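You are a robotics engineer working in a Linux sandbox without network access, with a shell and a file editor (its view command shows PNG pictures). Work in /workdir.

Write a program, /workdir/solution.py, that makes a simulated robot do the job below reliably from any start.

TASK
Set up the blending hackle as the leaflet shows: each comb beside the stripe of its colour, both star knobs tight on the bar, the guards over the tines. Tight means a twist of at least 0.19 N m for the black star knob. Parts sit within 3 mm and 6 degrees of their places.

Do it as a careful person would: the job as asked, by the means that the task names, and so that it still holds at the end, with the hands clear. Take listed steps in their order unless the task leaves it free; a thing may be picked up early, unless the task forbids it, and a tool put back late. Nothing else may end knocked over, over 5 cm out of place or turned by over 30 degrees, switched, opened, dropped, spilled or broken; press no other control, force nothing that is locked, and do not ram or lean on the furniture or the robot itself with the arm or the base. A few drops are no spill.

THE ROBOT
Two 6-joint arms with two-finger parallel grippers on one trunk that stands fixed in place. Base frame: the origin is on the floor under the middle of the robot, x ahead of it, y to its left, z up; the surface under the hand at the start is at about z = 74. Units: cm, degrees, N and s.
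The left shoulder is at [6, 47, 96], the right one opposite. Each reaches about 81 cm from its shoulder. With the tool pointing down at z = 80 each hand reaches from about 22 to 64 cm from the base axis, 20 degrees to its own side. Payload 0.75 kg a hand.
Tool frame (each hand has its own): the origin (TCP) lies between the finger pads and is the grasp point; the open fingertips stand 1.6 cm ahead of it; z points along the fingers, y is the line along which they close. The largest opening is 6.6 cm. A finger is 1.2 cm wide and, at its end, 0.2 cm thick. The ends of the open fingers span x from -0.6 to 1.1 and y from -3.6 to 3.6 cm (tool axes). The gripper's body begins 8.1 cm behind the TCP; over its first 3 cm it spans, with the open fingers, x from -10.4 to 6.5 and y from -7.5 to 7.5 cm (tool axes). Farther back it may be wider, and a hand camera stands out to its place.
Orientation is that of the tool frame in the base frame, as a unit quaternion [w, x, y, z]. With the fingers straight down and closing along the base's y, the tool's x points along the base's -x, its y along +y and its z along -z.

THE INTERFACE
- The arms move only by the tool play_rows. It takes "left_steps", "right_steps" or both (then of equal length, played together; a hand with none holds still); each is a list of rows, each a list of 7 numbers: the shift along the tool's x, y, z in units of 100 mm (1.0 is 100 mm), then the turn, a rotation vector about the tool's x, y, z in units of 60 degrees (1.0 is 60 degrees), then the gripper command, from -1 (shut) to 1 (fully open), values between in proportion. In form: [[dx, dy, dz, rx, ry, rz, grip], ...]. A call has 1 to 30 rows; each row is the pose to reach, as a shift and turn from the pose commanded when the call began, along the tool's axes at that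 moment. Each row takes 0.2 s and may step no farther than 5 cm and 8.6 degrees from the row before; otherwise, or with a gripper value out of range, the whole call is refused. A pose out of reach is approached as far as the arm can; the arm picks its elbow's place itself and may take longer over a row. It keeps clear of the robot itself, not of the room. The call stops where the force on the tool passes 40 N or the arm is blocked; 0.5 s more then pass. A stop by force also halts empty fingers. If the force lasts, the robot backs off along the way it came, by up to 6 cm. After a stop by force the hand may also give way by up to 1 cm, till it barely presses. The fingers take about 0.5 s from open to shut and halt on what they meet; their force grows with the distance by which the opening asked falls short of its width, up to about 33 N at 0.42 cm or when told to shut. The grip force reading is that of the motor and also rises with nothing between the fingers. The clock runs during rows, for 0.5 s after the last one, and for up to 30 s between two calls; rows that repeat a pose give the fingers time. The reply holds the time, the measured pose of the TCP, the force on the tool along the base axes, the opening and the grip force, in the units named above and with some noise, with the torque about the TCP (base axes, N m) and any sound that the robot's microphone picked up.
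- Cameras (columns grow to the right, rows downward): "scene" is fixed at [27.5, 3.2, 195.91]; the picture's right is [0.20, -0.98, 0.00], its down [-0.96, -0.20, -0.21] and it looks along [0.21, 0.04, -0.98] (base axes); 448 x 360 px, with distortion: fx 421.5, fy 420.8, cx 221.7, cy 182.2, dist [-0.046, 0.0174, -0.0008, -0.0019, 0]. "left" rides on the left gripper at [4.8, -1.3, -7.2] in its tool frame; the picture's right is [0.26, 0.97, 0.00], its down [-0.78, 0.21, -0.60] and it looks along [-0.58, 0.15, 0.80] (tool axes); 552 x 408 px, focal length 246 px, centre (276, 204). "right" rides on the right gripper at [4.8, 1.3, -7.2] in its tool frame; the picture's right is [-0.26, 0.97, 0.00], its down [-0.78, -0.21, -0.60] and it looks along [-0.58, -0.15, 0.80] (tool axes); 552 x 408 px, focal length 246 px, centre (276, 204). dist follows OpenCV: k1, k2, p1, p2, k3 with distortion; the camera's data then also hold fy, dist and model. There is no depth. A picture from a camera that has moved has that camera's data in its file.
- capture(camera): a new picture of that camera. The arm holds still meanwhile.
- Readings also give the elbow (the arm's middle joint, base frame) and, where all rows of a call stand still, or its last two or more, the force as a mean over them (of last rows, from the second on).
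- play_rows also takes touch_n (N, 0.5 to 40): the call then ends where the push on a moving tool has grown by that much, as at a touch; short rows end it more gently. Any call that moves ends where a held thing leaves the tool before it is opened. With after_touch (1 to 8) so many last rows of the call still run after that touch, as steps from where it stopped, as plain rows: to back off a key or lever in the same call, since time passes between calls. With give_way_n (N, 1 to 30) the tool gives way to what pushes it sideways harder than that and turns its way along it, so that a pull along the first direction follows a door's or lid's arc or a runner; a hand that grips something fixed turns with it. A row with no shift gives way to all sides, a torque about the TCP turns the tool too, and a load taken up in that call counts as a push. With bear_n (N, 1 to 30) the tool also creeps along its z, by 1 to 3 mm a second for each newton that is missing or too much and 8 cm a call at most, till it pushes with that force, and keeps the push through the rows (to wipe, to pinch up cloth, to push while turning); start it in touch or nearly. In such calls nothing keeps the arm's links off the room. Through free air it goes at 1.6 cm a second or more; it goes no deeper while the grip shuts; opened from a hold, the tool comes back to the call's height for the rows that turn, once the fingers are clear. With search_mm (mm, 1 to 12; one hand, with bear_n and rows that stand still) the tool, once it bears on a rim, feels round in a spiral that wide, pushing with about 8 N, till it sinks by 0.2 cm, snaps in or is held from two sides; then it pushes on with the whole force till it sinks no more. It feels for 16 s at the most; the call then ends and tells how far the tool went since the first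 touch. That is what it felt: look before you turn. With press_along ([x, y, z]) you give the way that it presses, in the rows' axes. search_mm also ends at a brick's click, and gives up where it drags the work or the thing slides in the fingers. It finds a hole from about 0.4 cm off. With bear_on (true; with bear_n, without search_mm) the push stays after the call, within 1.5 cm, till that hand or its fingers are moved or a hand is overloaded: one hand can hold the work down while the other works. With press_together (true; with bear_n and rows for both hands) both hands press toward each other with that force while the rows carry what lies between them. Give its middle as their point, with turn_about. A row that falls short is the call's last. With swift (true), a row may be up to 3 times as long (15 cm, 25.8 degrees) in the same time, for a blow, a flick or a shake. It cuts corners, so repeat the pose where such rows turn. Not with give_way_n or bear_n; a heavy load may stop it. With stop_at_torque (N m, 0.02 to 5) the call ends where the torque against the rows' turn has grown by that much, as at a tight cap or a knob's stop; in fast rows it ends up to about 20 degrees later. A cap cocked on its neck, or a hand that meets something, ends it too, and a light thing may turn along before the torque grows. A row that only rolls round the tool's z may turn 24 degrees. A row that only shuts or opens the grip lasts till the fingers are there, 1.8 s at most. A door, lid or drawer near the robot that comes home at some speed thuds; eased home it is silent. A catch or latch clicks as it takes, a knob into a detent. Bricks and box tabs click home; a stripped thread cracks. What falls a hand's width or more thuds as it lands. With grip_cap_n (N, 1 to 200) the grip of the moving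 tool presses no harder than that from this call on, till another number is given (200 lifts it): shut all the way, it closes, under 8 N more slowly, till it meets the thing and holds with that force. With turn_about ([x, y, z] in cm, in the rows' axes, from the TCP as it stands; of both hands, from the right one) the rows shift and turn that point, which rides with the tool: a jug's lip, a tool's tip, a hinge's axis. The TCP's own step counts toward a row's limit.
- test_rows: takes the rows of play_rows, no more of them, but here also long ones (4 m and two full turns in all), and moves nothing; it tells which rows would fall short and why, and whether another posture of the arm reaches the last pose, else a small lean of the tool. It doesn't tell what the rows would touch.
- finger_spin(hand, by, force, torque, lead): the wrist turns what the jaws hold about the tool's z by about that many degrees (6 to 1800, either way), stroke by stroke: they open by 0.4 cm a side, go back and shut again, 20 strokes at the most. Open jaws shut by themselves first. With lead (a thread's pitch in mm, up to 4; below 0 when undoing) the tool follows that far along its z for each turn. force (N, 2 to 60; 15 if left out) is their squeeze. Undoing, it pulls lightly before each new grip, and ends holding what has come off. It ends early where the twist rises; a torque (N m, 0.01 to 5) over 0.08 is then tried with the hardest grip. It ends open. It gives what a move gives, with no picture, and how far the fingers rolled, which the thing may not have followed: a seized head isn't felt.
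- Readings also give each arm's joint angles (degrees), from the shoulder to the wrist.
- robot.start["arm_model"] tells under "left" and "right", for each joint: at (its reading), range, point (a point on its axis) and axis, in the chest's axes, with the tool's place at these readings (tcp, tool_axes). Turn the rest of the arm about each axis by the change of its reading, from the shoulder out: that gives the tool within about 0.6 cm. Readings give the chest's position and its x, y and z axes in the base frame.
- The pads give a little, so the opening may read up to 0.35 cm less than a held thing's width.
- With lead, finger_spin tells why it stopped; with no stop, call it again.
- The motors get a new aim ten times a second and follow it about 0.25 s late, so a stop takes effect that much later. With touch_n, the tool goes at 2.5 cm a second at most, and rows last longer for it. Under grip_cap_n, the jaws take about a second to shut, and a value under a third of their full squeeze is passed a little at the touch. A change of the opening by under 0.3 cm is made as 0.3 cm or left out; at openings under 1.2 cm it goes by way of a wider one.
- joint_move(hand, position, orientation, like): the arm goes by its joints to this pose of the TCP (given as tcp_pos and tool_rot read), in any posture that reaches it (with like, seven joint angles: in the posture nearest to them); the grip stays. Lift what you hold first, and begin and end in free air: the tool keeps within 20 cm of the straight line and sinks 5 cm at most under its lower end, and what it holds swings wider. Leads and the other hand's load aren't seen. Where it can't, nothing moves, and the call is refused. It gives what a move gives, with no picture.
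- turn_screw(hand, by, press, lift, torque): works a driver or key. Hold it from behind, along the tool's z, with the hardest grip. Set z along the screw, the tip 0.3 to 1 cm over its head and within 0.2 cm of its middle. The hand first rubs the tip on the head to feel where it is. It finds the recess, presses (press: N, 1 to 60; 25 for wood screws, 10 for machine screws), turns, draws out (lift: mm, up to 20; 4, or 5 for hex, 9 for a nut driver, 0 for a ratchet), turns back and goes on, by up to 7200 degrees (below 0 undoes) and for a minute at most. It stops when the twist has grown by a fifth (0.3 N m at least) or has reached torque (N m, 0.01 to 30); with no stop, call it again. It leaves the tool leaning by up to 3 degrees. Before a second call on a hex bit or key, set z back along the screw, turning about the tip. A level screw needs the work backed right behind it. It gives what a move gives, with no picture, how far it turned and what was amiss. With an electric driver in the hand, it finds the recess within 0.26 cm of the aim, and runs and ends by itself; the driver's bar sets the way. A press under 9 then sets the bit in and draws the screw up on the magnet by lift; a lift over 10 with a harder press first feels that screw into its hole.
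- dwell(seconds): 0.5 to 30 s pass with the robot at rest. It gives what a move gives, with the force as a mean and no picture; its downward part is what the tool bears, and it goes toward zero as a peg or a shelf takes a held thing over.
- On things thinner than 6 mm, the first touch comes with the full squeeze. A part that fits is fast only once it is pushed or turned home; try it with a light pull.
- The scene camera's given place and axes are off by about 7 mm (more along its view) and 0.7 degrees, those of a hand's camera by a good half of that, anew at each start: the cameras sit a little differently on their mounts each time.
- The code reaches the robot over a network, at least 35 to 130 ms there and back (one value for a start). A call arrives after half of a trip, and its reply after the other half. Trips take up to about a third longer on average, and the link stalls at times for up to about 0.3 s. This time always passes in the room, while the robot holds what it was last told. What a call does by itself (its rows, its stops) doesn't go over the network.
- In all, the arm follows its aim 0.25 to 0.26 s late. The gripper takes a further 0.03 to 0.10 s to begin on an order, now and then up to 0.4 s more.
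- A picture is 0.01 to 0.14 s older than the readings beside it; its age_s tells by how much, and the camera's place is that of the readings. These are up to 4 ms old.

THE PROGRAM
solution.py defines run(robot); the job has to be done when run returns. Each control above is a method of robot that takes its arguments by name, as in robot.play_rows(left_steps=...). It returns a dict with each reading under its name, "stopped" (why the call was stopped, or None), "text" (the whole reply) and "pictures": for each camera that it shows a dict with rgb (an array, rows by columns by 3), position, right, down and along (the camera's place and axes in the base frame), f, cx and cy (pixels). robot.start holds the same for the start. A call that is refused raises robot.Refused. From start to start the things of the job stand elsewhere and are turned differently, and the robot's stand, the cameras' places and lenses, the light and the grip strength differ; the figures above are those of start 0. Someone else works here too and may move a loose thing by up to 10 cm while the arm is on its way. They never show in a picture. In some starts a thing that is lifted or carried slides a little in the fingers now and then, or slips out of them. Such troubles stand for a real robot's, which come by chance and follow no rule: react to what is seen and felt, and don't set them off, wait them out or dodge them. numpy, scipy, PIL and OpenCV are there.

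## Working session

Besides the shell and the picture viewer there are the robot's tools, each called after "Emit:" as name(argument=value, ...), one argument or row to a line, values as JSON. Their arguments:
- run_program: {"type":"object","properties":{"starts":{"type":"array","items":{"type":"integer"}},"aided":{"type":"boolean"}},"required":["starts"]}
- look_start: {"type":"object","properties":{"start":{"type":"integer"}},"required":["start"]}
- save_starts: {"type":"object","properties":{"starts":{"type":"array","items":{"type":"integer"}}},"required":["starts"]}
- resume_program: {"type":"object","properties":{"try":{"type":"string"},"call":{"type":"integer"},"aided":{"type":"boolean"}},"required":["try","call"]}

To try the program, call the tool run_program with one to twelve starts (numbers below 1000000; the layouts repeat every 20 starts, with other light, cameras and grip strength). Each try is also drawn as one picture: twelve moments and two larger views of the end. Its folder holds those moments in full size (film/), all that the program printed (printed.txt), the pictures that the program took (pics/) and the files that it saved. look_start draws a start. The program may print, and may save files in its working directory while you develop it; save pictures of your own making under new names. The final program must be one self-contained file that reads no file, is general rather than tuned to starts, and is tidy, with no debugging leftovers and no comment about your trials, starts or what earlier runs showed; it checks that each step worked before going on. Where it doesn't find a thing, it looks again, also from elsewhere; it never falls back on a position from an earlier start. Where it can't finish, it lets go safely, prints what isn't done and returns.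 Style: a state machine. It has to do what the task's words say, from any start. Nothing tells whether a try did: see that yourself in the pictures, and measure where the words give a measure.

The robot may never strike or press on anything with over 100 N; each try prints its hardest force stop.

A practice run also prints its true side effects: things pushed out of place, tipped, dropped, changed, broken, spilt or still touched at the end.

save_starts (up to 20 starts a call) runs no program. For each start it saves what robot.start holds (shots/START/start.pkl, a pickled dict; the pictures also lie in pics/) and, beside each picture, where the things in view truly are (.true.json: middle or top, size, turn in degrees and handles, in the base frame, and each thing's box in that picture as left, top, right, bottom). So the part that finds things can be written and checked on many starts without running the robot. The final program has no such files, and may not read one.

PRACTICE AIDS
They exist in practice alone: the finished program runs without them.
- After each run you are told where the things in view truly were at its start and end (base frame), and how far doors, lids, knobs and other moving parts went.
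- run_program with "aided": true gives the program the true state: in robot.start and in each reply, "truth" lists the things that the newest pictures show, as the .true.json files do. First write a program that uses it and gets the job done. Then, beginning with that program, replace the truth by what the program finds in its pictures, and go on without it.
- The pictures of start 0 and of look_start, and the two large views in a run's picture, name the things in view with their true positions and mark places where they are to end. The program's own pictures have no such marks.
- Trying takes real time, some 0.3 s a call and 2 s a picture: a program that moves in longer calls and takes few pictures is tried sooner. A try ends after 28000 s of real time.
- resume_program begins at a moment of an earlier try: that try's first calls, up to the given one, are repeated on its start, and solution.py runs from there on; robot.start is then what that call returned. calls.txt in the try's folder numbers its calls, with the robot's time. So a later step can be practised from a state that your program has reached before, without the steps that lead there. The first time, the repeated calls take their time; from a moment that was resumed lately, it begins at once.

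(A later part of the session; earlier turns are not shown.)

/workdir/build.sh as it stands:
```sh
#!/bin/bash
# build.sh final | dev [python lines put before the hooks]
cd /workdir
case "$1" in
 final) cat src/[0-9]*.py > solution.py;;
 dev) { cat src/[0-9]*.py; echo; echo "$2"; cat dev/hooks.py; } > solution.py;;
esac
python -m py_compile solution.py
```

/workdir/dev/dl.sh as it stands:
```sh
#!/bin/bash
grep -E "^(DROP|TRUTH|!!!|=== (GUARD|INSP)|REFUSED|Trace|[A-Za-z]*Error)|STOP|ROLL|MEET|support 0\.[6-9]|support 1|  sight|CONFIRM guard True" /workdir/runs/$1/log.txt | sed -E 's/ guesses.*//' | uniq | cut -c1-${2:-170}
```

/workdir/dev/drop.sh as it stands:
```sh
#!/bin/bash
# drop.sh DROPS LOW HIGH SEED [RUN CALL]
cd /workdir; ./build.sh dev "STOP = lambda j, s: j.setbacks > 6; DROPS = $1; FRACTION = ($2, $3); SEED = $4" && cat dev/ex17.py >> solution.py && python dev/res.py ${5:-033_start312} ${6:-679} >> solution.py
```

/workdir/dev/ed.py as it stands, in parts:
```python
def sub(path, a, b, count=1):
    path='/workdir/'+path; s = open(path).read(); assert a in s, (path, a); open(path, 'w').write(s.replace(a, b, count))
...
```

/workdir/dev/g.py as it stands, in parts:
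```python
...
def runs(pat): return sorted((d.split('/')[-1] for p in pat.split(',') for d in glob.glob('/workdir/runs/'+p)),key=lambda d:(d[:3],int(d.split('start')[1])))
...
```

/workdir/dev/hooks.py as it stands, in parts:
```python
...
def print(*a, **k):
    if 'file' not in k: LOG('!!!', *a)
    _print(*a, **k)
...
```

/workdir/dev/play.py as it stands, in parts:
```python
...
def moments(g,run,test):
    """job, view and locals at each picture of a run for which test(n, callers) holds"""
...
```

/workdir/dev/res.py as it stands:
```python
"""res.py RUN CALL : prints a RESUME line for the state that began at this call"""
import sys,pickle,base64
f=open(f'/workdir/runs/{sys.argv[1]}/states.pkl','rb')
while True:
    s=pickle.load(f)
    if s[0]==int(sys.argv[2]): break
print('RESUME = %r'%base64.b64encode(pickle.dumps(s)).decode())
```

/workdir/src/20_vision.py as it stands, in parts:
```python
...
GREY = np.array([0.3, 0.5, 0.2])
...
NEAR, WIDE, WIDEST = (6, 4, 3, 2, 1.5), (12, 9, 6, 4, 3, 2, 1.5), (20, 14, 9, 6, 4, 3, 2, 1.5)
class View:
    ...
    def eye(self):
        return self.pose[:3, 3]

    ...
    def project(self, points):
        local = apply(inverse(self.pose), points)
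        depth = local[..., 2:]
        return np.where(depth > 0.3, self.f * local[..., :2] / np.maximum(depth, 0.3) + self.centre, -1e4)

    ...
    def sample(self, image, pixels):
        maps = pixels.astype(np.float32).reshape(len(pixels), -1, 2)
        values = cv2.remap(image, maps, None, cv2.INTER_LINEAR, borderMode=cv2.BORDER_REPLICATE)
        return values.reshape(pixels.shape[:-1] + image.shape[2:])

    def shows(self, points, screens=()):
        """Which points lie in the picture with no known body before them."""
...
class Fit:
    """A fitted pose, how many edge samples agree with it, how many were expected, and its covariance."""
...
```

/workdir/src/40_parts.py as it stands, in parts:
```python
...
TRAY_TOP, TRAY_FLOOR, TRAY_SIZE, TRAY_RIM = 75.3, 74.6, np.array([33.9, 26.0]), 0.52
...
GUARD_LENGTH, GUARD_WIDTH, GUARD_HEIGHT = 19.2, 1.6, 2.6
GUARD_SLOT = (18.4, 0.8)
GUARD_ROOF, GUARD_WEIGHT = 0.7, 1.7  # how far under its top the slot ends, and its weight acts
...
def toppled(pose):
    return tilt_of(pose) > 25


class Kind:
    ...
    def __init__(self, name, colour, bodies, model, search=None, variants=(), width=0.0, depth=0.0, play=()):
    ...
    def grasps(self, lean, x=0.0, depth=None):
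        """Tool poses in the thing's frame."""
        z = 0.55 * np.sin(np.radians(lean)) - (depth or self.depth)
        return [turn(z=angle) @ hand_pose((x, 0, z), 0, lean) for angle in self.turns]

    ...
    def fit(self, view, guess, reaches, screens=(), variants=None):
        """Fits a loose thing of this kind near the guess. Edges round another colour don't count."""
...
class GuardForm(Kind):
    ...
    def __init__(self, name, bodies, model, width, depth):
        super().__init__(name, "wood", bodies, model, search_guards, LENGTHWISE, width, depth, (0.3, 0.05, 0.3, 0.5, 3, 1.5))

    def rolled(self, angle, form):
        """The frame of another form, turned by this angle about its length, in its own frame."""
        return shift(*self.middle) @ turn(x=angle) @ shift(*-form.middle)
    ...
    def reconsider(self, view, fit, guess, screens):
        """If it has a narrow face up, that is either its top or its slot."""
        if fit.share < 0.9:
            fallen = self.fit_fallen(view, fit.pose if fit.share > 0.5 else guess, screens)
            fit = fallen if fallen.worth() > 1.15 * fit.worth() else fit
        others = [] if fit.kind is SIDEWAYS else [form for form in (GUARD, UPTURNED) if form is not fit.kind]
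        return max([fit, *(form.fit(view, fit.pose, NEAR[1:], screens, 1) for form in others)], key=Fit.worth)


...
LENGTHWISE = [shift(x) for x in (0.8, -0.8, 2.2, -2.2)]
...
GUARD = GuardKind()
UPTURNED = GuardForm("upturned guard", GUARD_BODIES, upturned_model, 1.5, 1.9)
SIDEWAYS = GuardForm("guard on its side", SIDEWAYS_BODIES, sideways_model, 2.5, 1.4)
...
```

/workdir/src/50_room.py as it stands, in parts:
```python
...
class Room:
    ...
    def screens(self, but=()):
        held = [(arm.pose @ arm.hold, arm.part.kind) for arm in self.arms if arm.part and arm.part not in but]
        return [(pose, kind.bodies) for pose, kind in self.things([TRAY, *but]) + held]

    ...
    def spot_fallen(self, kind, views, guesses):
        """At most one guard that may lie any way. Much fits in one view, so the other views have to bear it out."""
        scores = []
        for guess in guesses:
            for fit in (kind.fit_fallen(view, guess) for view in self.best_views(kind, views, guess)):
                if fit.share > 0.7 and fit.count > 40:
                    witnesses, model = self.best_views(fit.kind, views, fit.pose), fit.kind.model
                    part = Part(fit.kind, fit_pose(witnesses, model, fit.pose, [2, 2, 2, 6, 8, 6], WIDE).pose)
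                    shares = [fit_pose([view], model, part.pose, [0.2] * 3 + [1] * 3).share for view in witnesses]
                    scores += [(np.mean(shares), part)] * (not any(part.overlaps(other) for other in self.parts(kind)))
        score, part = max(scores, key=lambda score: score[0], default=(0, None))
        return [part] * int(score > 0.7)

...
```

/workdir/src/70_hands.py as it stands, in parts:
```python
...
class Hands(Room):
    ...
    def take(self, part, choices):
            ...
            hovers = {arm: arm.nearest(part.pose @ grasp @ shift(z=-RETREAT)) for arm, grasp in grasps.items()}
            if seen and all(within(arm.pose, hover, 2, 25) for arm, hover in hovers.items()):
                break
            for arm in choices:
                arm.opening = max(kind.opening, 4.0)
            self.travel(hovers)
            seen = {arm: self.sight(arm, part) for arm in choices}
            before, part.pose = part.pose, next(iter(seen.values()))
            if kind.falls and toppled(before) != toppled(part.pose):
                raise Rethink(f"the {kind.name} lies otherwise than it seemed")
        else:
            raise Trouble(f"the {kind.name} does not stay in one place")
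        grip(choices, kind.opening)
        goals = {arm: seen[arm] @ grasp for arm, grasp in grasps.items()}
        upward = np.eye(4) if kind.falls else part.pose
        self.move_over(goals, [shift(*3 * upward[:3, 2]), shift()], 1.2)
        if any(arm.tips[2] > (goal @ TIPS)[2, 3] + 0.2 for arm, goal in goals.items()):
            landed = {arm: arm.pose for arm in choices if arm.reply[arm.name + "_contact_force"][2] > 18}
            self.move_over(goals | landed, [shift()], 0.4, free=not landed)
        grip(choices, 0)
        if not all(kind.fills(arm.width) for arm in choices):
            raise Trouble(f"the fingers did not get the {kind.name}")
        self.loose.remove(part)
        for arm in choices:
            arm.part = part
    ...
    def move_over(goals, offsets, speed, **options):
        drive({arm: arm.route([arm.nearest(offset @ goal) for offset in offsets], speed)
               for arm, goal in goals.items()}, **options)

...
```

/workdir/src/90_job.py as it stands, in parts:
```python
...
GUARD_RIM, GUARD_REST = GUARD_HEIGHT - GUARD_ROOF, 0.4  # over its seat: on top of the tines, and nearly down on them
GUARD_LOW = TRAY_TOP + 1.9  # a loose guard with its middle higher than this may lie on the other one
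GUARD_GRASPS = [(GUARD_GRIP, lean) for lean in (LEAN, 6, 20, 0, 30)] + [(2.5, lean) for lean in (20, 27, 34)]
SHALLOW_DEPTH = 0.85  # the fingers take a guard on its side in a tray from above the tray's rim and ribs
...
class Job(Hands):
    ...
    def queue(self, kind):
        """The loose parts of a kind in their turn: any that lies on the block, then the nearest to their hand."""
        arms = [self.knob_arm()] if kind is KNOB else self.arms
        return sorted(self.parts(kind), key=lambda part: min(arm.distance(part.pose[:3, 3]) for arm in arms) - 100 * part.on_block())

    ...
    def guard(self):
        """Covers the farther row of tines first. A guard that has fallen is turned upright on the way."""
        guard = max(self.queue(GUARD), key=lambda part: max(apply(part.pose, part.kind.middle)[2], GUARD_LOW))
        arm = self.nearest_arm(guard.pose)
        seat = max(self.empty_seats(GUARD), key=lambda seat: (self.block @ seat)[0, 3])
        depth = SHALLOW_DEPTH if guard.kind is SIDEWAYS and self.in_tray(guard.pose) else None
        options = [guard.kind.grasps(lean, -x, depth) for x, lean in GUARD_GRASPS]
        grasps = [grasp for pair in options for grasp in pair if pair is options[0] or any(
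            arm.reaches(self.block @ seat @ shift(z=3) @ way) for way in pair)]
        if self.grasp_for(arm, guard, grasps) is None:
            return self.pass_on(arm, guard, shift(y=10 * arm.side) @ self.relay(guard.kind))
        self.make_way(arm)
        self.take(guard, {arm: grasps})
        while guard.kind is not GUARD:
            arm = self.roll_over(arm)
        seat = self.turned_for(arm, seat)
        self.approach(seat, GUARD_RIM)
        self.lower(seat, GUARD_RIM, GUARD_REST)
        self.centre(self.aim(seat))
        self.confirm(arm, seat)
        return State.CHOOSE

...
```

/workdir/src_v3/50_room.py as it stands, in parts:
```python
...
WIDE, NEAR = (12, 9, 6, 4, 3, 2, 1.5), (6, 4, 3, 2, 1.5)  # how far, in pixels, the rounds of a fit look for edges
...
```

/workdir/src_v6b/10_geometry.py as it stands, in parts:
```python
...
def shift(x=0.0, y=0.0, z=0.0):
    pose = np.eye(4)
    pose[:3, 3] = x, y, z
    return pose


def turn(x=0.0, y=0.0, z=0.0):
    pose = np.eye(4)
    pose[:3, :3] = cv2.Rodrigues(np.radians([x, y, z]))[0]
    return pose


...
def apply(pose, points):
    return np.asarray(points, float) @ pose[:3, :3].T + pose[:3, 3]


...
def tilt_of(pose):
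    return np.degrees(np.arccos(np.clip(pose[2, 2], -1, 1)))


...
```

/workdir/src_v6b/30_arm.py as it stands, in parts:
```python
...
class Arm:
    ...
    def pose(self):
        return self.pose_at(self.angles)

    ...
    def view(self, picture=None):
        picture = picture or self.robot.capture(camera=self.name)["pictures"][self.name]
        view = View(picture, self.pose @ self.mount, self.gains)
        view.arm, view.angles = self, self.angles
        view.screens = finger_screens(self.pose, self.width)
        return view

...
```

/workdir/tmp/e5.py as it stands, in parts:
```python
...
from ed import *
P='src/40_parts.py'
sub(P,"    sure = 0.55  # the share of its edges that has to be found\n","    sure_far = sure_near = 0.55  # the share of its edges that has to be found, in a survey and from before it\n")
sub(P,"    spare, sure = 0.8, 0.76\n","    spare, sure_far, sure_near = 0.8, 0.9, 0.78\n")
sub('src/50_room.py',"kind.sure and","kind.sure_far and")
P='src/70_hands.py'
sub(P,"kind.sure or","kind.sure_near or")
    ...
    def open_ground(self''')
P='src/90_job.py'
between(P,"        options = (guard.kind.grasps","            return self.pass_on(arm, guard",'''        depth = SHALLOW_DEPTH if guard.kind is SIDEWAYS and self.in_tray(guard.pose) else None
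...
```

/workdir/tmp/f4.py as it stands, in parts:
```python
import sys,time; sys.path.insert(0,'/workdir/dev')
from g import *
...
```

```bash
cd /workdir && cat > tmp/e40.py <<'EOF'
import sys; sys.path.insert(0,'/workdir/dev')
from ed import *
sub('src/40_parts.py','GUARD_SLOT = (18.4, 0.8)','GUARD_SLOT = (17.4, 0.58)')
sub('src/40_parts.py','''        others = [] if fit.kind is SIDEWAYS else [form for form in (GUARD, UPTURNED) if form is not fit.kind]
        return max([fit, *(form.fit(view, fit.pose, NEAR[1:], screens, 1) for form in others)], key=Fit.worth)
''','''        if fit.kind is not SIDEWAYS:
            fit.kind = UPTURNED if self.slot_shade(view, fit.pose, screens) < 0.78 else GUARD
        return fit

    @staticmethod
    def slot_shade(view, pose, screens):
        """How light its upper face is along the middle, compared with the sides."""
        lines = [apply(pose, np.linspace((-8, y, 0), (8, y, 0), 33)) for y in (0, 0.12, -0.12, 0.55, -0.55)]
        shown = np.all([view.shows(line, screens) for line in lines], 0)
        light = np.array([view.sample(view.rgb, view.project(line))[shown] @ GREY + 1 for line in lines])
        return np.median(light[:3].min(0) / light[3:].min(0)) if shown.any() else 1.0
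''')
sub('src/40_parts.py','''        super().__init__(name, "wood", bodies, model, search_guards, LENGTHWISE, width, depth, (0.3, 0.05, 0.3, 0.5, 3, 1.5))
''','''        super().__init__(name, "wood", bodies, model, search_guards, LENGTHWISE, width, depth, (0.3, 0.05, 0.3, 0.5, 3, 1.5))
        self.skin = np.vstack([self.skin, *(np.linspace((-9, y, 0), (9, y, 0), 25) for y in np.array([-0.2, 0.2]) * self.size[1])])
        self.opening = min(self.opening, 3.6)
''')
sub('src/50_room.py','int(score > 0.7)','int(score > 0.74)')
sub('src/70_hands.py','''            if kind.falls and toppled(before) != toppled(part.pose):''','''            if abs(tilt_of(before) - tilt_of(part.pose)) > 16:''')
sub('src/70_hands.py','''        upward = np.eye(4) if kind.falls else part.pose
        self.move_over(goals, [shift(*3 * upward[:3, 2]), shift()], 1.2)
''','''        across = next(iter(goals.values()))[:3, 1]
        upward = np.cross(across, np.cross([0, 0, 1], across))
        self.move_over(goals, [shift(*3 * upward), shift()], 1.2)
''')
sub('src/90_job.py','''        guard = max(self.queue(GUARD), key=lambda part: max(apply(part.pose, part.kind.middle)[2], GUARD_LOW))
''','''        guards = self.queue(GUARD)
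        guard = guards[0] if guards[0].pose[2, 3] > guards[-1].pose[2, 3] - 0.6 else guards[-1]
''')
sub('src/90_job.py','''        options = [guard.kind.grasps(lean, -x, depth) for x, lean in GUARD_GRASPS]
''','''        roll = np.degrees(np.arcsin(guard.pose[2, 1]))
        options = [[shift(z=-0.8) @ turn(x=-np.sign(roll) * back) @ shift(z=0.8) @ grasp
                    for grasp in guard.kind.grasps(lean, -x, depth)]
                   for x, lean in GUARD_GRASPS for back in np.arange(0, abs(roll) + 4, 12)]
''')
sub('src/90_job.py','''GUARD_LOW = TRAY_TOP + 1.9  # a loose guard with its middle higher than this may lie on the other one
''','')
sub('src/90_job.py','''"""Covers the farther row of tines first. A guard that has fallen is turned upright on the way."""''','''"""Covers the farther row of tines first, with the nearer guard unless the other may lie on it.

        A guard that has fallen is turned upright on the way."""''')
EOF
python tmp/e40.py; grep -n "GUARD_GRIP" src/*.py | head -3; cat tmp/f4.py; cat > tmp/f9.py <<'EOF'
import sys; sys.path.insert(0,'/workdir/dev')
from g import *
for run in ['037_start312','036_start312']+runs('033*'):
  out=[]
  for j,v,loc in moments(g,run,lambda n,c:'sight' in c):
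    p=loc.get('part')
    if p is None or p.kind not in GUARD.forms or p.kind is SIDEWAYS: continue
    sc=j.screens([p]); f=GUARD.fit(v,p.pose,WIDEST,sc); u=UPTURNED.fit(v,p.pose,WIDEST,sc)
    out.append('%d: %.2f (%.2f/%.2f)'%(v.n,GUARD.slot_shade(v,f.pose,sc),f.share,u.share))
  print(run,' '.join(out),flush=True)
EOF
timeout 550 python tmp/f9.py
```

```text
src/60_tow.py:8:BAR_GRIP, GUARD_GRIP = 10.6, 5.5  # how far from their middles these are held
src/60_tow.py:41:                       self.overreach(right, row - GUARD_GRIP * axis, SAFE + 1.5, axis),
src/70_hands.py:238:        grasp, away = form.grasps(BAR_LEAN, -GUARD_GRIP)[1], shift(z=-2 * RETREAT)
import sys,time; sys.path.insert(0,'/workdir/dev')
from g import *
out=[]
for run in runs('033_*'):
    for j,v,loc in moments(g,run,lambda n,c:c[0]=='sight' and 'guard' in c):
        p=loc['part']
        if p is None: continue
        sc=j.screens([p]); f=p.kind.fit(v,p.pose,WIDEST,sc); u=UPTURNED.fit(v,f.pose,NEAR[1:],sc,1); r=p.kind.reconsider(v,f,p.pose,sc)
        out.append('%s#%d %.2f/%.2f%s'%(run[-3:],v.n,f.share,u.worth()/max(f.worth(),1),'' if r.kind is GUARD else ' '+r.kind.name+' %.2f'%r.share))
print(out)
037_start312 681: 1.11 (0.99/0.55) 719: 1.08 (0.92/0.52) 757: 0.97 (0.96/0.55) 795: 1.05 (0.74/0.42) 857: 1.06 (0.77/0.43) 908: 0.35 (1.00/0.97) 946: 0.41 (0.93/0.90) 1034: 0.99 (0.89/0.50) 1071: 0.99 (1.00/0.54) 1096: 1.01 (0.77/0.66) 1123: 1.01 (0.77/0.63) 1150: 1.01 (0.75/0.66)
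036_start312 681: 1.10 (1.00/0.57) 719: 0.99 (0.96/0.55) 807: 0.95 (0.80/0.50) 809: 0.97 (0.79/0.49) 843: 0.95 (0.85/0.55) 877: 0.96 (0.80/0.53) 911: 0.96 (0.77/0.30) 913: 0.97 (0.85/0.50)
033_start300 730: 1.12 (0.97/0.54) 804: 0.97 (0.98/0.54)
033_start301 687: 1.09 (0.95/0.54) 721: 0.96 (0.98/0.56)
033_start302 816: 1.12 (0.97/0.55) 871: 1.02 (0.91/0.55)
033_start303 693: 1.06 (0.95/0.54) 717: 0.99 (0.98/0.53)
033_start304 728: 1.08 (1.00/0.58) 765: 0.97 (1.00/0.57)
033_start310 879: 1.12 (0.99/0.55) 917: 0.97 (0.99/0.55)
033_start311 658: 1.06 (0.97/0.56) 685: 1.09 (0.94/0.54)
033_start312 681: 1.11 (0.99/0.56) 714: 1.11 (0.97/0.56) 774: 1.06 (0.49/0.22) 801: 1.00 (0.42/0.26) 829: 0.78 (0.51/0.50) 857: 0.84 (0.47/0.48) 859: 0.82 (0.47/0.52)
033_start313 756: 1.09 (0.96/0.54) 780: 0.98 (1.00/0.57)
033_start314 730: 1.11 (0.97/0.56) 770: 0.96 (0.96/0.55)
033_start315 718: 0.98 (0.93/0.52) 785: 1.06 (0.99/0.54) 818: 1.07 (1.00/0.56)
033_start317 757: 1.08 (0.91/0.53) 807: 0.97 (0.99/0.57)
```

```bash
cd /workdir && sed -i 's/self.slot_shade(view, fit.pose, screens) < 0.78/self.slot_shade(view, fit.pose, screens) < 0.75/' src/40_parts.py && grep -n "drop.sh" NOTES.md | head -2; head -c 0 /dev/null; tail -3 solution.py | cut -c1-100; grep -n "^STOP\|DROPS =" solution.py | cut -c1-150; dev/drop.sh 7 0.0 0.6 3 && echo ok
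```

```text
    r = _survey(j); TRUTH(j, DROPPED); return r
Job.approach, Job.survey = _approach2, _survey2
RESUME = 'gASV0QEAAAAAAABNpwKMBUdVQVJElH2UKIwDam9ilH2UKIwEZWRnZZSMFm51bXB5Ll9jb3JlLm11bHRpYXJyYXmUjA
2391:STOP = lambda j, s: j.setbacks > 6; DROPS = 7; FRACTION = (0, .75); SEED = 1
2399:STOP = globals().get('STOP')
ok
```

```bash
cd /workdir && dev/drop.sh 7 0 .75 1 && echo ok
```

```text
ok
```

Emit:
resume_program(
  try="033_start312",
  call=679,
  aided=true,
)

```text
start 312: the program ran to its end; ended at 2584 s after 623 calls; force stops 0; side effects: none; picture: runs/038_start312/film.png
truly, at the start (base frame, cm): hackle block middle [47.9, -4.6, 76.8], turned -148.0 degrees; fine blue comb middle [54.9, 39.2, 79.2], turned 40.0 degrees; fine blue comb middle [41.1, 27.9, 79.2], turned 21.0 degrees; fine blue comb middle [31.8, 23.3, 79.2], turned 48.0 degrees; fine blue comb middle [57.0, 25.8, 79.2], turned 136.0 degrees; coarse red comb middle [53.1, 31.3, 79.2], turned 130.0 degrees; coarse red comb middle [41.7, 36.1, 79.2], turned -118.0 degrees; coarse red comb middle [47.0, 25.2, 79.2], turned 82.0 degrees; coarse red comb middle [37.4, 34.1, 79.2], turned -94.0 degrees; clamp bar middle [41.4, -19.4, 74.6], turned -169.0 degrees; tine guard middle [47.5, -31.2, 76.6], turned -2.0 degrees; tine guard middle [44.5, -41.7, 76.6], turned -5.0 degrees; black star knob middle [29.5, -42.8, 75.5], turned 72.0 degrees; black star knob middle [35.3, -45.2, 75.5], turned -169.0 degrees; hackle comb tray middle [44.3, 29.3, 74.6], turned -90.0 degrees; hackle bar tray middle [44.7, -38.7, 74.6], turned -95.0 degrees
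truly, at the end (base frame, cm): hackle block middle [35.8, -1.1, 76.8], turned -108.0 degrees; fine blue comb middle [38.2, 0.4, 81.0], turned -108.0 degrees; fine blue comb middle [36.8, -3.8, 81.0], turned -108.0 degrees; fine blue comb middle [35.3, -8.1, 81.0], turned 72.0 degrees; fine blue comb middle [39.5, 4.7, 81.0], turned 72.0 degrees; coarse red comb middle [36.3, 5.8, 81.0], turned 72.0 degrees; coarse red comb middle [33.5, -2.8, 81.0], turned 72.0 degrees; coarse red comb middle [34.9, 1.5, 81.0], turned 72.0 degrees; coarse red comb middle [32.1, -7.1, 81.0], turned -108.0 degrees; clamp bar middle [35.9, -1.1, 78.2], turned -108.0 degrees; tine guard middle [68.1, 42.8, 74.8], turned 88.0 degrees; tine guard middle [37.4, -1.8, 85.0], turned 72.0 degrees; black star knob middle [39.6, 10.4, 79.7], turned -156.0 degrees; black star knob middle [32.0, -12.7, 79.7], turned -25.0 degrees; hackle comb tray middle [44.3, 29.3, 74.6], turned -90.0 degrees; hackle bar tray middle [44.7, -38.7, 74.6], turned -95.0 degrees
guard: dropped on purpose
guard: dropped on purpose
guard: dropped on purpose
guard: dropped on purpose
guard: the right hand can't reach there
guard: dropped on purpose
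guard: dropped on purpose
guard: the fingers can't get at the guard on its side
guard: the right hand can't reach there
guard: dropped on purpose
choose: no guard is to be seen
guard: the fingers can't get at the guard on its side
guard: the fingers can't get at the guard
guard: the fingers can't get at the guard on its side
guard: the fingers can't get at the guard on its side
guard: the fingers can't get at the guard on its side
guard: the guard lies otherwise than it seemed
```

```bash
cd /workdir && dev/dl.sh 038_start312 190
```

```text
=== GUARD #679 t1256 real 2
  sight #681r share 0.97 n 148 guard [ 43.73 -41.56  78.01] yaw 175 tilt 1 off [ 0.06 -0.08  0.36  0.82 -0.12  0.  ]
DROP 1 at [ 44.43 -35.87  92.05] yaw -180 tilt 5 after setbacks 0
!!! guard: dropped on purpose
TRUTH 1 #717 [('tine g', [47.5, -31.2, 76.6], -2.0, 0), ('tine g', [44.4, -35.7, 76.6], 0.0, 0)]
=== GUARD #717 t1307 real 48
  sight #719r share 0.93 n 141 guard [ 43.74 -35.57  77.79] yaw 0 tilt 0 off [ 0.02 -0.05 -0.03 -0.12  0.3   0.  ]
DROP 2 at [ 42.65 -24.19  91.59] yaw 24 tilt 4 after setbacks 0
!!! guard: dropped on purpose
      guard on its side [ 43.61 -21.35  75.54] yaw -1 tilt 4 support 1.00
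      guard on its side [29.81 40.14 88.91] yaw 91 tilt 9 support 0.63
TRUTH 2 #755 [('tine g', [47.5, -31.2, 76.6], -2.0, 0), ('tine g', [44.2, -21.4, 74.8], -2.0, 90)]
=== GUARD #755 t1360 real 228
  sight #757r share 0.94 n 144 guard [ 46.84 -31.11  77.68] yaw -2 tilt 1 off [-0.02 -0.09 -0.01  0.68 -0.33 -0.03]
DROP 3 at [ 42.83 -23.27  91.19] yaw 26 tilt 1 after setbacks 0
!!! guard: dropped on purpose
      guard on its side [ 43.61 -21.11  75.38] yaw -1 tilt 7 support 0.90
      guard on its side [ 43.59 -21.13  75.16] yaw -1 tilt 20 support 0.78
      guard on its side [ 43.61 -21.11  75.38] yaw -1 tilt 7 support 0.91
      guard on its side [ 43.55 -21.22  75.63] yaw 179 tilt 9 support 0.79
      guard on its side [ 43.51 -21.29  75.85] yaw 179 tilt 18 support 0.76
      guard on its side [ 43.55 -21.22  75.64] yaw 179 tilt 9 support 0.79
TRUTH 3 #793 [('tine g', [44.8, -27.4, 76.6], 23.0, 0), ('tine g', [44.2, -21.3, 74.8], -1.0, 90)]
=== GUARD #793 t1442 real 382
  sight #795r share 0.99 n 152 guard [ 44.17 -27.3   77.74] yaw 23 tilt 0 off [-0.17 -0.09  0.03  0.45 -0.15 -0.44]
DROP 4 at [ 42.25 -20.14  91.13] yaw 32 tilt 0 after setbacks 0
!!! guard: dropped on purpose
      guard on its side [ 41.14 -21.04  75.52] yaw -1 tilt 3 support 0.78
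      guard on its side [ 43.61 -21.06  75.51] yaw -1 tilt 3 support 0.79
      guard on its side [ 39.76 -21.02  75.52] yaw -0 tilt 3 support 0.85
      guard on its side [ 46.06 -26.37  76.76] yaw 46 tilt 5 support 0.87
      guard on its side [ 46.06 -26.37  76.76] yaw 46 tilt 5 support 0.86
      guard on its side [ 46.06 -26.36  76.75] yaw 46 tilt 4 support 0.86
      guard [ 40.4  -20.46  75.91] yaw -0 tilt 24 support 0.62
      guard on its side [ 43.6  -21.06  75.51] yaw -1 tilt 3 support 0.79
      guard on its side [ 43.6  -21.06  75.51] yaw -1 tilt 3 support 0.80
TRUTH 4 #831 [('tine g', [46.7, -26.4, 76.1], 45.0, 87), ('tine g', [44.2, -21.2, 74.8], -1.0, 90)]
=== GUARD #831 t1522 real 568
  sight #833r share 0.99 n 161 guard on its side [ 46.03 -26.36  76.75] yaw 45 tilt 5 off [-0.01  0.03 -0.02 -0.81 -0.04 -0.08]
  meeting   MEET [35.14 12.   92.8 ] yaw 90 tilt 58 ease 19.1
  meeting   MEET [ 43.14 -12.    92.8 ] yaw 90 tilt 32 ease 25.0
  roll_over #850l share 0.85 n 109 ROLL angle -90 form guard seen guard off [ 2.35  0.18 -0.19 -1.42 -2.55 -0.14]
!!! guard: the right hand can't reach there
#854 STOP play_rows {} clock: 1606.7
      guard on its side [67.86 42.86 74.76] yaw 88 tilt 2 support 0.87
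      guard [66.93 42.98 75.53] yaw 87 tilt 50 support 0.79
      guard on its side [67.86 42.86 74.76] yaw 88 tilt 2 support 0.88
      guard on its side [ 43.63 -21.03  75.38] yaw -1 tilt 3 support 1.00
TRUTH 4 #882 [('tine g', [68.1, 42.8, 74.8], 88.0, 90), ('tine g', [44.2, -21.2, 74.8], -1.0, 90)]
=== GUARD #882 t1644 real 747
  sight #884r share 0.99 n 163 guard on its side [ 43.58 -21.11  75.49] yaw -1 tilt 1 off [-0.05 -0.07  0.12 -2.51  0.25  0.02]
  meeting   MEET [35.15 12.   92.8 ] yaw 90 tilt 58 ease 19.1
  roll_over #894l share 0.98 n 128 ROLL angle 90 form guard seen guard off [-0.11 -0.06 -0.07  0.19  0.3  -0.22]
DROP 5 at [41.83 13.86 91.02] yaw 122 tilt 6 after setbacks 1
!!! guard: dropped on purpose
      guard on its side [67.57 42.93 75.04] yaw 88 tilt 2 support 0.93
      guard on its side [46.33 16.87 76.91] yaw 119 tilt 1 support 0.94
      guard on its side [46.32 16.88 76.9 ] yaw 119 tilt 1 support 0.93
      guard on its side [46.33 16.88 76.9 ] yaw 119 tilt 1 support 0.93
TRUTH 5 #931 [('tine g', [68.1, 42.8, 74.8], 88.0, 90), ('tine g', [47.0, 16.7, 76.1], 119.0, 90)]
=== GUARD #931 t1751 real 928
  sight #934l share 1.00 n 156 guard on its side [46.27 16.75 76.72] yaw 119 tilt 1 off [-0.07  0.11 -0.19  0.24 -0.03 -0.14]
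  meeting   MEET [43.15  6.   92.8 ] yaw -65 tilt 58 ease 20.4
  roll_over #944r share 0.90 n 122 ROLL angle 90 form guard seen guard off [-0.24  0.16  0.01  0.83  0.31 -0.39]
DROP 6 at [ 41.86 -18.1   91.26] yaw -144 tilt 5 after setbacks 0
!!! guard: dropped on purpose
      guard on its side [67.45 42.96 75.15] yaw 88 tilt 2 support 0.93
      upturned guard [67.96 43.11 75.21] yaw 86 tilt 15 support 0.73
      guard on its side [ 40.51 -15.57  75.5 ] yaw 41 tilt 7 support 0.89
      guard on its side [ 40.46 -15.6   75.48] yaw 41 tilt 6 support 0.93
      guard on its side [ 40.46 -15.61  75.51] yaw 41 tilt 7 support 0.90
TRUTH 6 #981 [('tine g', [68.1, 42.8, 74.8], 88.0, 90), ('tine g', [41.1, -15.7, 74.8], 41.0, 90)]
=== GUARD #981 t1858 real 1083
!!! guard: the fingers can't get at the guard on its side
      guard [61.6  43.17 83.03] yaw 88 tilt 34 support 0.61
      guard [66.67 43.   75.77] yaw 88 tilt 49 support 0.88
      guard on its side [67.58 42.97 75.  ] yaw 88 tilt 2 support 0.90
      guard on its side [67.5 43.  75.1] yaw 86 tilt 3 support 0.91
      guard on its side [ 40.56 -15.53  75.41] yaw 41 tilt 4 support 0.96
TRUTH 6 #1007 [('tine g', [68.1, 42.8, 74.8], 88.0, 90), ('tine g', [41.1, -15.7, 74.8], 41.0, 90)]
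=== GUARD #1007 t1923 real 1201
  sight #1009r share 0.99 n 161 guard on its side [ 40.46 -15.62  75.51] yaw 41 tilt 1 off [-0.13  0.    0.11 -2.38  0.16  0.07]
  meeting   MEET [35.14 12.   92.8 ] yaw 90 tilt 58 ease 19.1
  meeting   MEET [ 43.14 -12.    92.8 ] yaw 90 tilt 32 ease 25.0
  roll_over #1026l share 0.77 n 96 ROLL angle -90 form guard seen guard off [ 2.39  0.1  -0.33 -0.06 -3.04  0.85]
!!! guard: the right hand can't reach there
      guard on its side [67.89 42.77 74.64] yaw 89 tilt 2 support 0.89
      guard on its side [67.89 42.77 74.65] yaw 89 tilt 2 support 0.89
      guard [ 36.89 -33.56  75.08] yaw 85 tilt 2 support 0.61
      guard on its side [29.82 39.32 88.87] yaw 91 tilt 9 support 0.60
TRUTH 6 #1060 [('tine g', [68.1, 42.8, 74.8], 88.0, 90), ('tine g', [52.0, 2.0, 75.3], 102.0, 0)]
=== GUARD #1060 t2042 real 1412
  sight #1063l share 0.95 n 140 guard [51.33  2.04 76.39] yaw 102 tilt 2 off [-0.13  0.01 -0.18 -1.68  0.39 -0.23]
DROP 7 at [44.53 30.08 91.53] yaw 165 tilt 1 after setbacks 2
!!! guard: dropped on purpose
      guard on its side [67.37 42.97 75.23] yaw 87 tilt 2 support 0.94
      guard on its side [43.53 26.22 76.19] yaw 174 tilt 2 support 0.98
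      guard on its side [43.53 26.21 76.19] yaw 174 tilt 2 support 0.98
TRUTH 7 #1099 [('tine g', [68.1, 42.8, 74.8], 88.0, 90), ('tine g', [44.2, 26.1, 75.4], 174.0, 90)]
=== GUARD #1099 t2129 real 1559
  sight #1102l share 1.00 n 158 guard on its side [43.47 26.2  76.  ] yaw 174 tilt 1 off [ 0.05  0.01 -0.19 -1.45  0.24 -0.11]
  meeting   MEET [43.14  6.   92.8 ] yaw -65 tilt 58 ease 20.4
  roll_over #1112r share 0.93 n 127 ROLL angle 90 form guard seen guard off [-0.15  0.15 -0.    0.14  0.18 -0.38]
  seated #1137r share 0.99 n 154 CONFIRM guard True shares [0.99] views 1 [ 0.04 -0.17  0.06  6.82  0.93  0.14]
  seated #1153r share 0.96 n 106 CONFIRM guard True shares [0.96] views 1 [ 0.09  0.05 -0.01 -1.49  0.05 -0.02]
!!! choose: no guard is to be seen
  seated #1172r share 1.00 n 109 CONFIRM guard True shares [1.] views 1 [ 0.05  0.07 -0.04 -0.86  0.17 -0.11]
      guard on its side [67.65 42.91 74.89] yaw 88 tilt 2 support 0.91
      guard [62.1  44.3  82.95] yaw 89 tilt 31 support 0.75
      guard [62.08 43.6  82.96] yaw 89 tilt 31 support 0.74
      guard [ 36.94 -33.96  75.81] yaw 86 tilt 11 support 0.63
TRUTH 7 #1177 [('tine g', [68.1, 42.8, 74.8], 88.0, 90), ('tine g', [37.4, -1.8, 85.0], 72.0, 0)]
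=== GUARD #1177 t2262 real 1769
!!! guard: the fingers can't get at the guard on its side
  seated #1196r share 1.00 n 110 CONFIRM guard True shares [1.] views 1 [ 0.06  0.06 -0.03 -0.71  0.16 -0.08]
TRUTH 7 #1201 [('tine g', [68.1, 42.8, 74.8], 88.0, 90), ('tine g', [37.4, -1.8, 85.0], 72.0, 0)]
=== GUARD #1201 t2325 real 1798
!!! guard: the fingers can't get at the guard
  seated #1220r share 0.95 n 104 CONFIRM guard True shares [0.95] views 1 [ 0.09  0.05 -0.   -1.26  0.12 -0.  ]
      guard [62.23 43.74 83.02] yaw 89 tilt 30 support 0.69
      guard on its side [67.54 42.97 75.04] yaw 88 tilt 2 support 0.95
      guard on its side [67.54 42.97 75.04] yaw 88 tilt 2 support 0.94
      guard [62.23 43.73 83.02] yaw 89 tilt 30 support 0.69
      guard on its side [67.54 42.97 75.04] yaw 88 tilt 2 support 0.95
TRUTH 7 #1225 [('tine g', [68.1, 42.8, 74.8], 88.0, 90), ('tine g', [37.4, -1.8, 85.0], 72.0, 0)]
=== GUARD #1225 t2360 real 1919
!!! guard: the fingers can't get at the guard on its side
  seated #1244r share 0.98 n 107 CONFIRM guard True shares [0.98] views 1 [ 0.07  0.06 -0.01 -0.93  0.1  -0.07]
      guard on its side [67.77 43.09 74.79] yaw 87 tilt 2 support 0.86
      guard on its side [67.77 43.09 74.79] yaw 87 tilt 2 support 0.87
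      guard on its side [67.77 43.09 74.79] yaw 87 tilt 2 support 0.86
TRUTH 7 #1249 [('tine g', [68.1, 42.8, 74.8], 88.0, 90), ('tine g', [37.4, -1.8, 85.0], 72.0, 0)]
=== GUARD #1249 t2421 real 2040
!!! guard: the fingers can't get at the guard on its side
  seated #1268r share 0.96 n 105 CONFIRM guard True shares [0.96] views 1 [ 0.07  0.07 -0.03 -1.17  0.04 -0.16]
      guard on its side [67.6  42.93 75.06] yaw 87 tilt 2 support 0.90
      guard [68.04 42.91 74.84] yaw 88 tilt 30 support 0.81
      guard on its side [67.6  42.93 75.06] yaw 87 tilt 2 support 0.90
TRUTH 7 #1273 [('tine g', [68.1, 42.8, 74.8], 88.0, 90), ('tine g', [37.4, -1.8, 85.0], 72.0, 0)]
=== GUARD #1273 t2484 real 2166
!!! guard: the fingers can't get at the guard on its side
  seated #1292r share 0.96 n 105 CONFIRM guard True shares [0.96] views 1 [ 0.09  0.05 -0.01 -0.92  0.02 -0.15]
      guard [62.13 44.04 83.07] yaw 88 tilt 30 support 0.65
      guard [66.57 43.07 75.86] yaw 86 tilt 48 support 0.82
      guard [62.11 43.96 83.08] yaw 88 tilt 30 support 0.65
      guard [67.04 42.96 75.3 ] yaw 87 tilt 31 support 0.67
TRUTH 7 #1297 [('tine g', [68.1, 42.8, 74.8], 88.0, 90), ('tine g', [37.4, -1.8, 85.0], 72.0, 0)]
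=== GUARD #1297 t2545 real 2295
  sight #1300l share 0.98 n 218 guard on its side [67.32 42.9  75.1 ] yaw 88 tilt 0 off [0. 0. 0. 0. 0. 0.]
!!! guard: the guard lies otherwise than it seemed
```

```bash
cd /workdir && sed -n '/=== GUARD #831/,/=== SURVEY/p' runs/038_start312/log.txt | cut -c1-210; sed -n '/=== GUARD #1007/,/=== SURVEY/p' runs/038_start312/log.txt | cut -c1-210 | tail -22
```

```text
=== GUARD #831 t1522 real 568
    #832 t1556 r rows 14 tip [ 41.59 -31.07  80.1 ] miss [0.03 0.22 0.08] lean 16 w 3.95 F [2.2, 1.1, 3.7] 
  sight #833r share 0.99 n 161 guard on its side [ 46.03 -26.36  76.75] yaw 45 tilt 5 off [-0.01  0.03 -0.02 -0.81 -0.04 -0.08]
    #834 grip r 3.6 -> 3.57 0.0
    #835 t1559 r rows 6 tip [ 42.21 -30.26  75.67] miss [ 0.03 -0.04 -0.  ] lean 16 w 3.57 F [1.7, -0.2, 4.1] 
    #836 grip r 0.0 -> 2.51 23.8
    #837 t1562 r rows 5 tip [ 41.91 -30.31  78.12] miss [-0.19  0.04 -0.41] lean 16 w 2.51 F [-0.1, -0.3, -7.0] 
  see_held #838r share 0.90 n 156 guard on its side moved [ 0.03  0.07  0.05 -0.01 -0.32  0.85]
  meeting   MEET [35.14 12.   92.8 ] yaw 90 tilt 58 ease 19.1
    #839 t1568 r rows 24 tip [35.78  6.1  92.15] miss [-0.11 -0.2  -0.17] lean 59 w 2.51 F [-1.6, -5.0, 0.6] 
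  see_held #840r share 0.81 n 146 guard on its side moved [ 0.04  0.04 -0.54 -0.31  5.43  0.45]
    #841 t1572 l rows 17 tip [41.21 20.66 98.03] miss [-0.03  0.12 -0.1 ] lean 40 w 6.57 F [-9.8, 3.5, -0.7] 
    #842 t1574 l rows 6 tip [39.03 19.01 94.7 ] miss [0.14 0.15 0.01] lean 40 w 6.57 F [13.7, -5.1, -0.5] 
    #844 t1577 l rows 9 tip [ 43.69  22.29 101.46] miss [-0.04 -0.04 -0.16] lean 40 w 6.57 F [-13.5, 4.8, -2.9] 
    #845 t1581 l rows 17 tip [ 29.01  34.98 106.06] miss [ 0.01 -0.02  0.06] lean 10 w 6.57 F [5.0, -2.8, 4.1] 
  meeting   MEET [ 43.14 -12.    92.8 ] yaw 90 tilt 32 ease 25.0
    #846 t1586 r rows 24 tip [ 42.68 -17.56  92.02] miss [ 0.01  0.08 -0.06] lean 36 w 2.51 F [-0.8, 0.3, 1.1] 
  see_held #847r share 0.87 n 156 guard on its side moved [ 0.03  0.02 -0.66 -0.19  6.49  0.31]
    #848 t1591 l rows 18 tip [35.8  -2.88 95.87] miss [-0.    0.18 -0.09] lean 61 w 6.57 F [-2.6, 8.2, 1.0] 
    #849 t1593 l rows 6 tip [39.2  -4.79 93.77] miss [-0.16 -0.04 -0.02] lean 61 w 6.57 F [-3.4, 8.3, 1.5] 
    #851 t1597 l rows 7 tip [42.7  -4.06 91.55] miss [-0.07 -0.05  0.07] lean 62 w 6.57 F [-3.9, 6.0, 2.1] 
    #852 grip l 0.0 -> 1.52 24.2
    #853 grip r 6.6 -> 6.54 0.1
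  roll_over #850l share 0.85 n 109 ROLL angle -90 form guard seen guard off [ 2.35  0.18 -0.19 -1.42 -2.55 -0.14]
!!! guard: the right hand can't reach there
=== RECOVER #853 t1600 real 615
#854 STOP play_rows {} clock: 1606.7
    #855 grip l 2.3 -> 2.32 0.1
    #856 t1609 l rows 5 tip [65.19 51.09 88.96] miss [-0.06 -0.04 -0.48] lean 22 w 2.32 F [2.7, 1.3, -4.0] 
=== SURVEY #856 t1609 real 623
  see_held #1016r share 0.86 n 163 guard on its side moved [ 0.09  0.05  0.04 -0.22 -0.11  0.6 ]
    #1017 t1972 l rows 16 tip [40.1  20.99 98.65] miss [-0.07  0.1  -0.16] lean 38 w 6.61 F [-10.3, 3.8, -2.2] 
    #1018 t1973 l rows 6 tip [38.18 19.32 95.37] miss [0.23 0.12 0.09] lean 38 w 6.61 F [11.2, -4.3, 0.6] 
    #1020 t1976 l rows 9 tip [ 42.58  22.69 102.35] miss [-0.   -0.02 -0.1 ] lean 38 w 6.61 F [-12.3, 4.1, -3.4] 
    #1021 t1980 l rows 16 tip [ 28.97  34.94 105.96] miss [-0.03 -0.06 -0.04] lean 10 w 6.61 F [6.1, -2.8, 2.5] 
  meeting   MEET [ 43.14 -12.    92.8 ] yaw 90 tilt 32 ease 25.0
    #1022 t1985 r rows 23 tip [ 42.3  -17.7   91.68] miss [-0.06  0.14  0.09] lean 33 w 2.51 F [-5.0, -2.7, 0.7] 
  see_held #1023r share 0.90 n 173 guard on its side moved [ 0.11  0.05 -0.14  0.03  1.82  0.59]
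    #1024 t1990 l rows 18 tip [35.7  -2.73 95.93] miss [0.04 0.23 0.02] lean 61 w 6.61 F [-1.7, 8.2, 1.3] 
    #1025 t1992 l rows 6 tip [39.16 -4.71 93.69] miss [-0.08 -0.04 -0.08] lean 62 w 6.61 F [-3.5, 7.9, 1.7] 
    #1027 t1996 l rows 7 tip [42.67 -3.96 91.42] miss [-0.04 -0.05  0.05] lean 61 w 6.61 F [-4.8, 7.7, 1.8] 
    #1028 grip l 0.0 -> 1.52 24.6
    #1029 grip r 6.6 -> 6.54 0.1
  roll_over #1026l share 0.77 n 96 ROLL angle -90 form guard seen guard off [ 2.39  0.1  -0.33 -0.06 -3.04  0.85]
!!! guard: the right hand can't reach there
=== RECOVER #1029 t1998 real 1252
    #1030 t2003 l rows 21 tip [49.33 10.26 75.95] miss [-0.06 -0.02 -0.55] lean 22 w 1.52 F [1.6, -1.5, 3.5] 
  see_held #1031l share 0.43 n 63 guard moved [0. 0. 0. 0. 0. 0.]
    #1032 t2005 l rows 4 tip [49.52 10.25 75.28] miss [ 0.13 -0.03  0.43] lean 22 w 1.52 F [-2.4, 0.7, 8.2] push [ 3.3  -3.01 -3.  ] twist 0.06
    #1033 grip l 2.3 -> 2.32 0.0
    #1034 t2008 l rows 5 tip [49.52 10.4  78.07] miss [ 0.1   0.12 -0.15] lean 22 w 2.32 F [5.1, -2.7, -6.6] 
=== SURVEY #1034 t2008 real 1261
```

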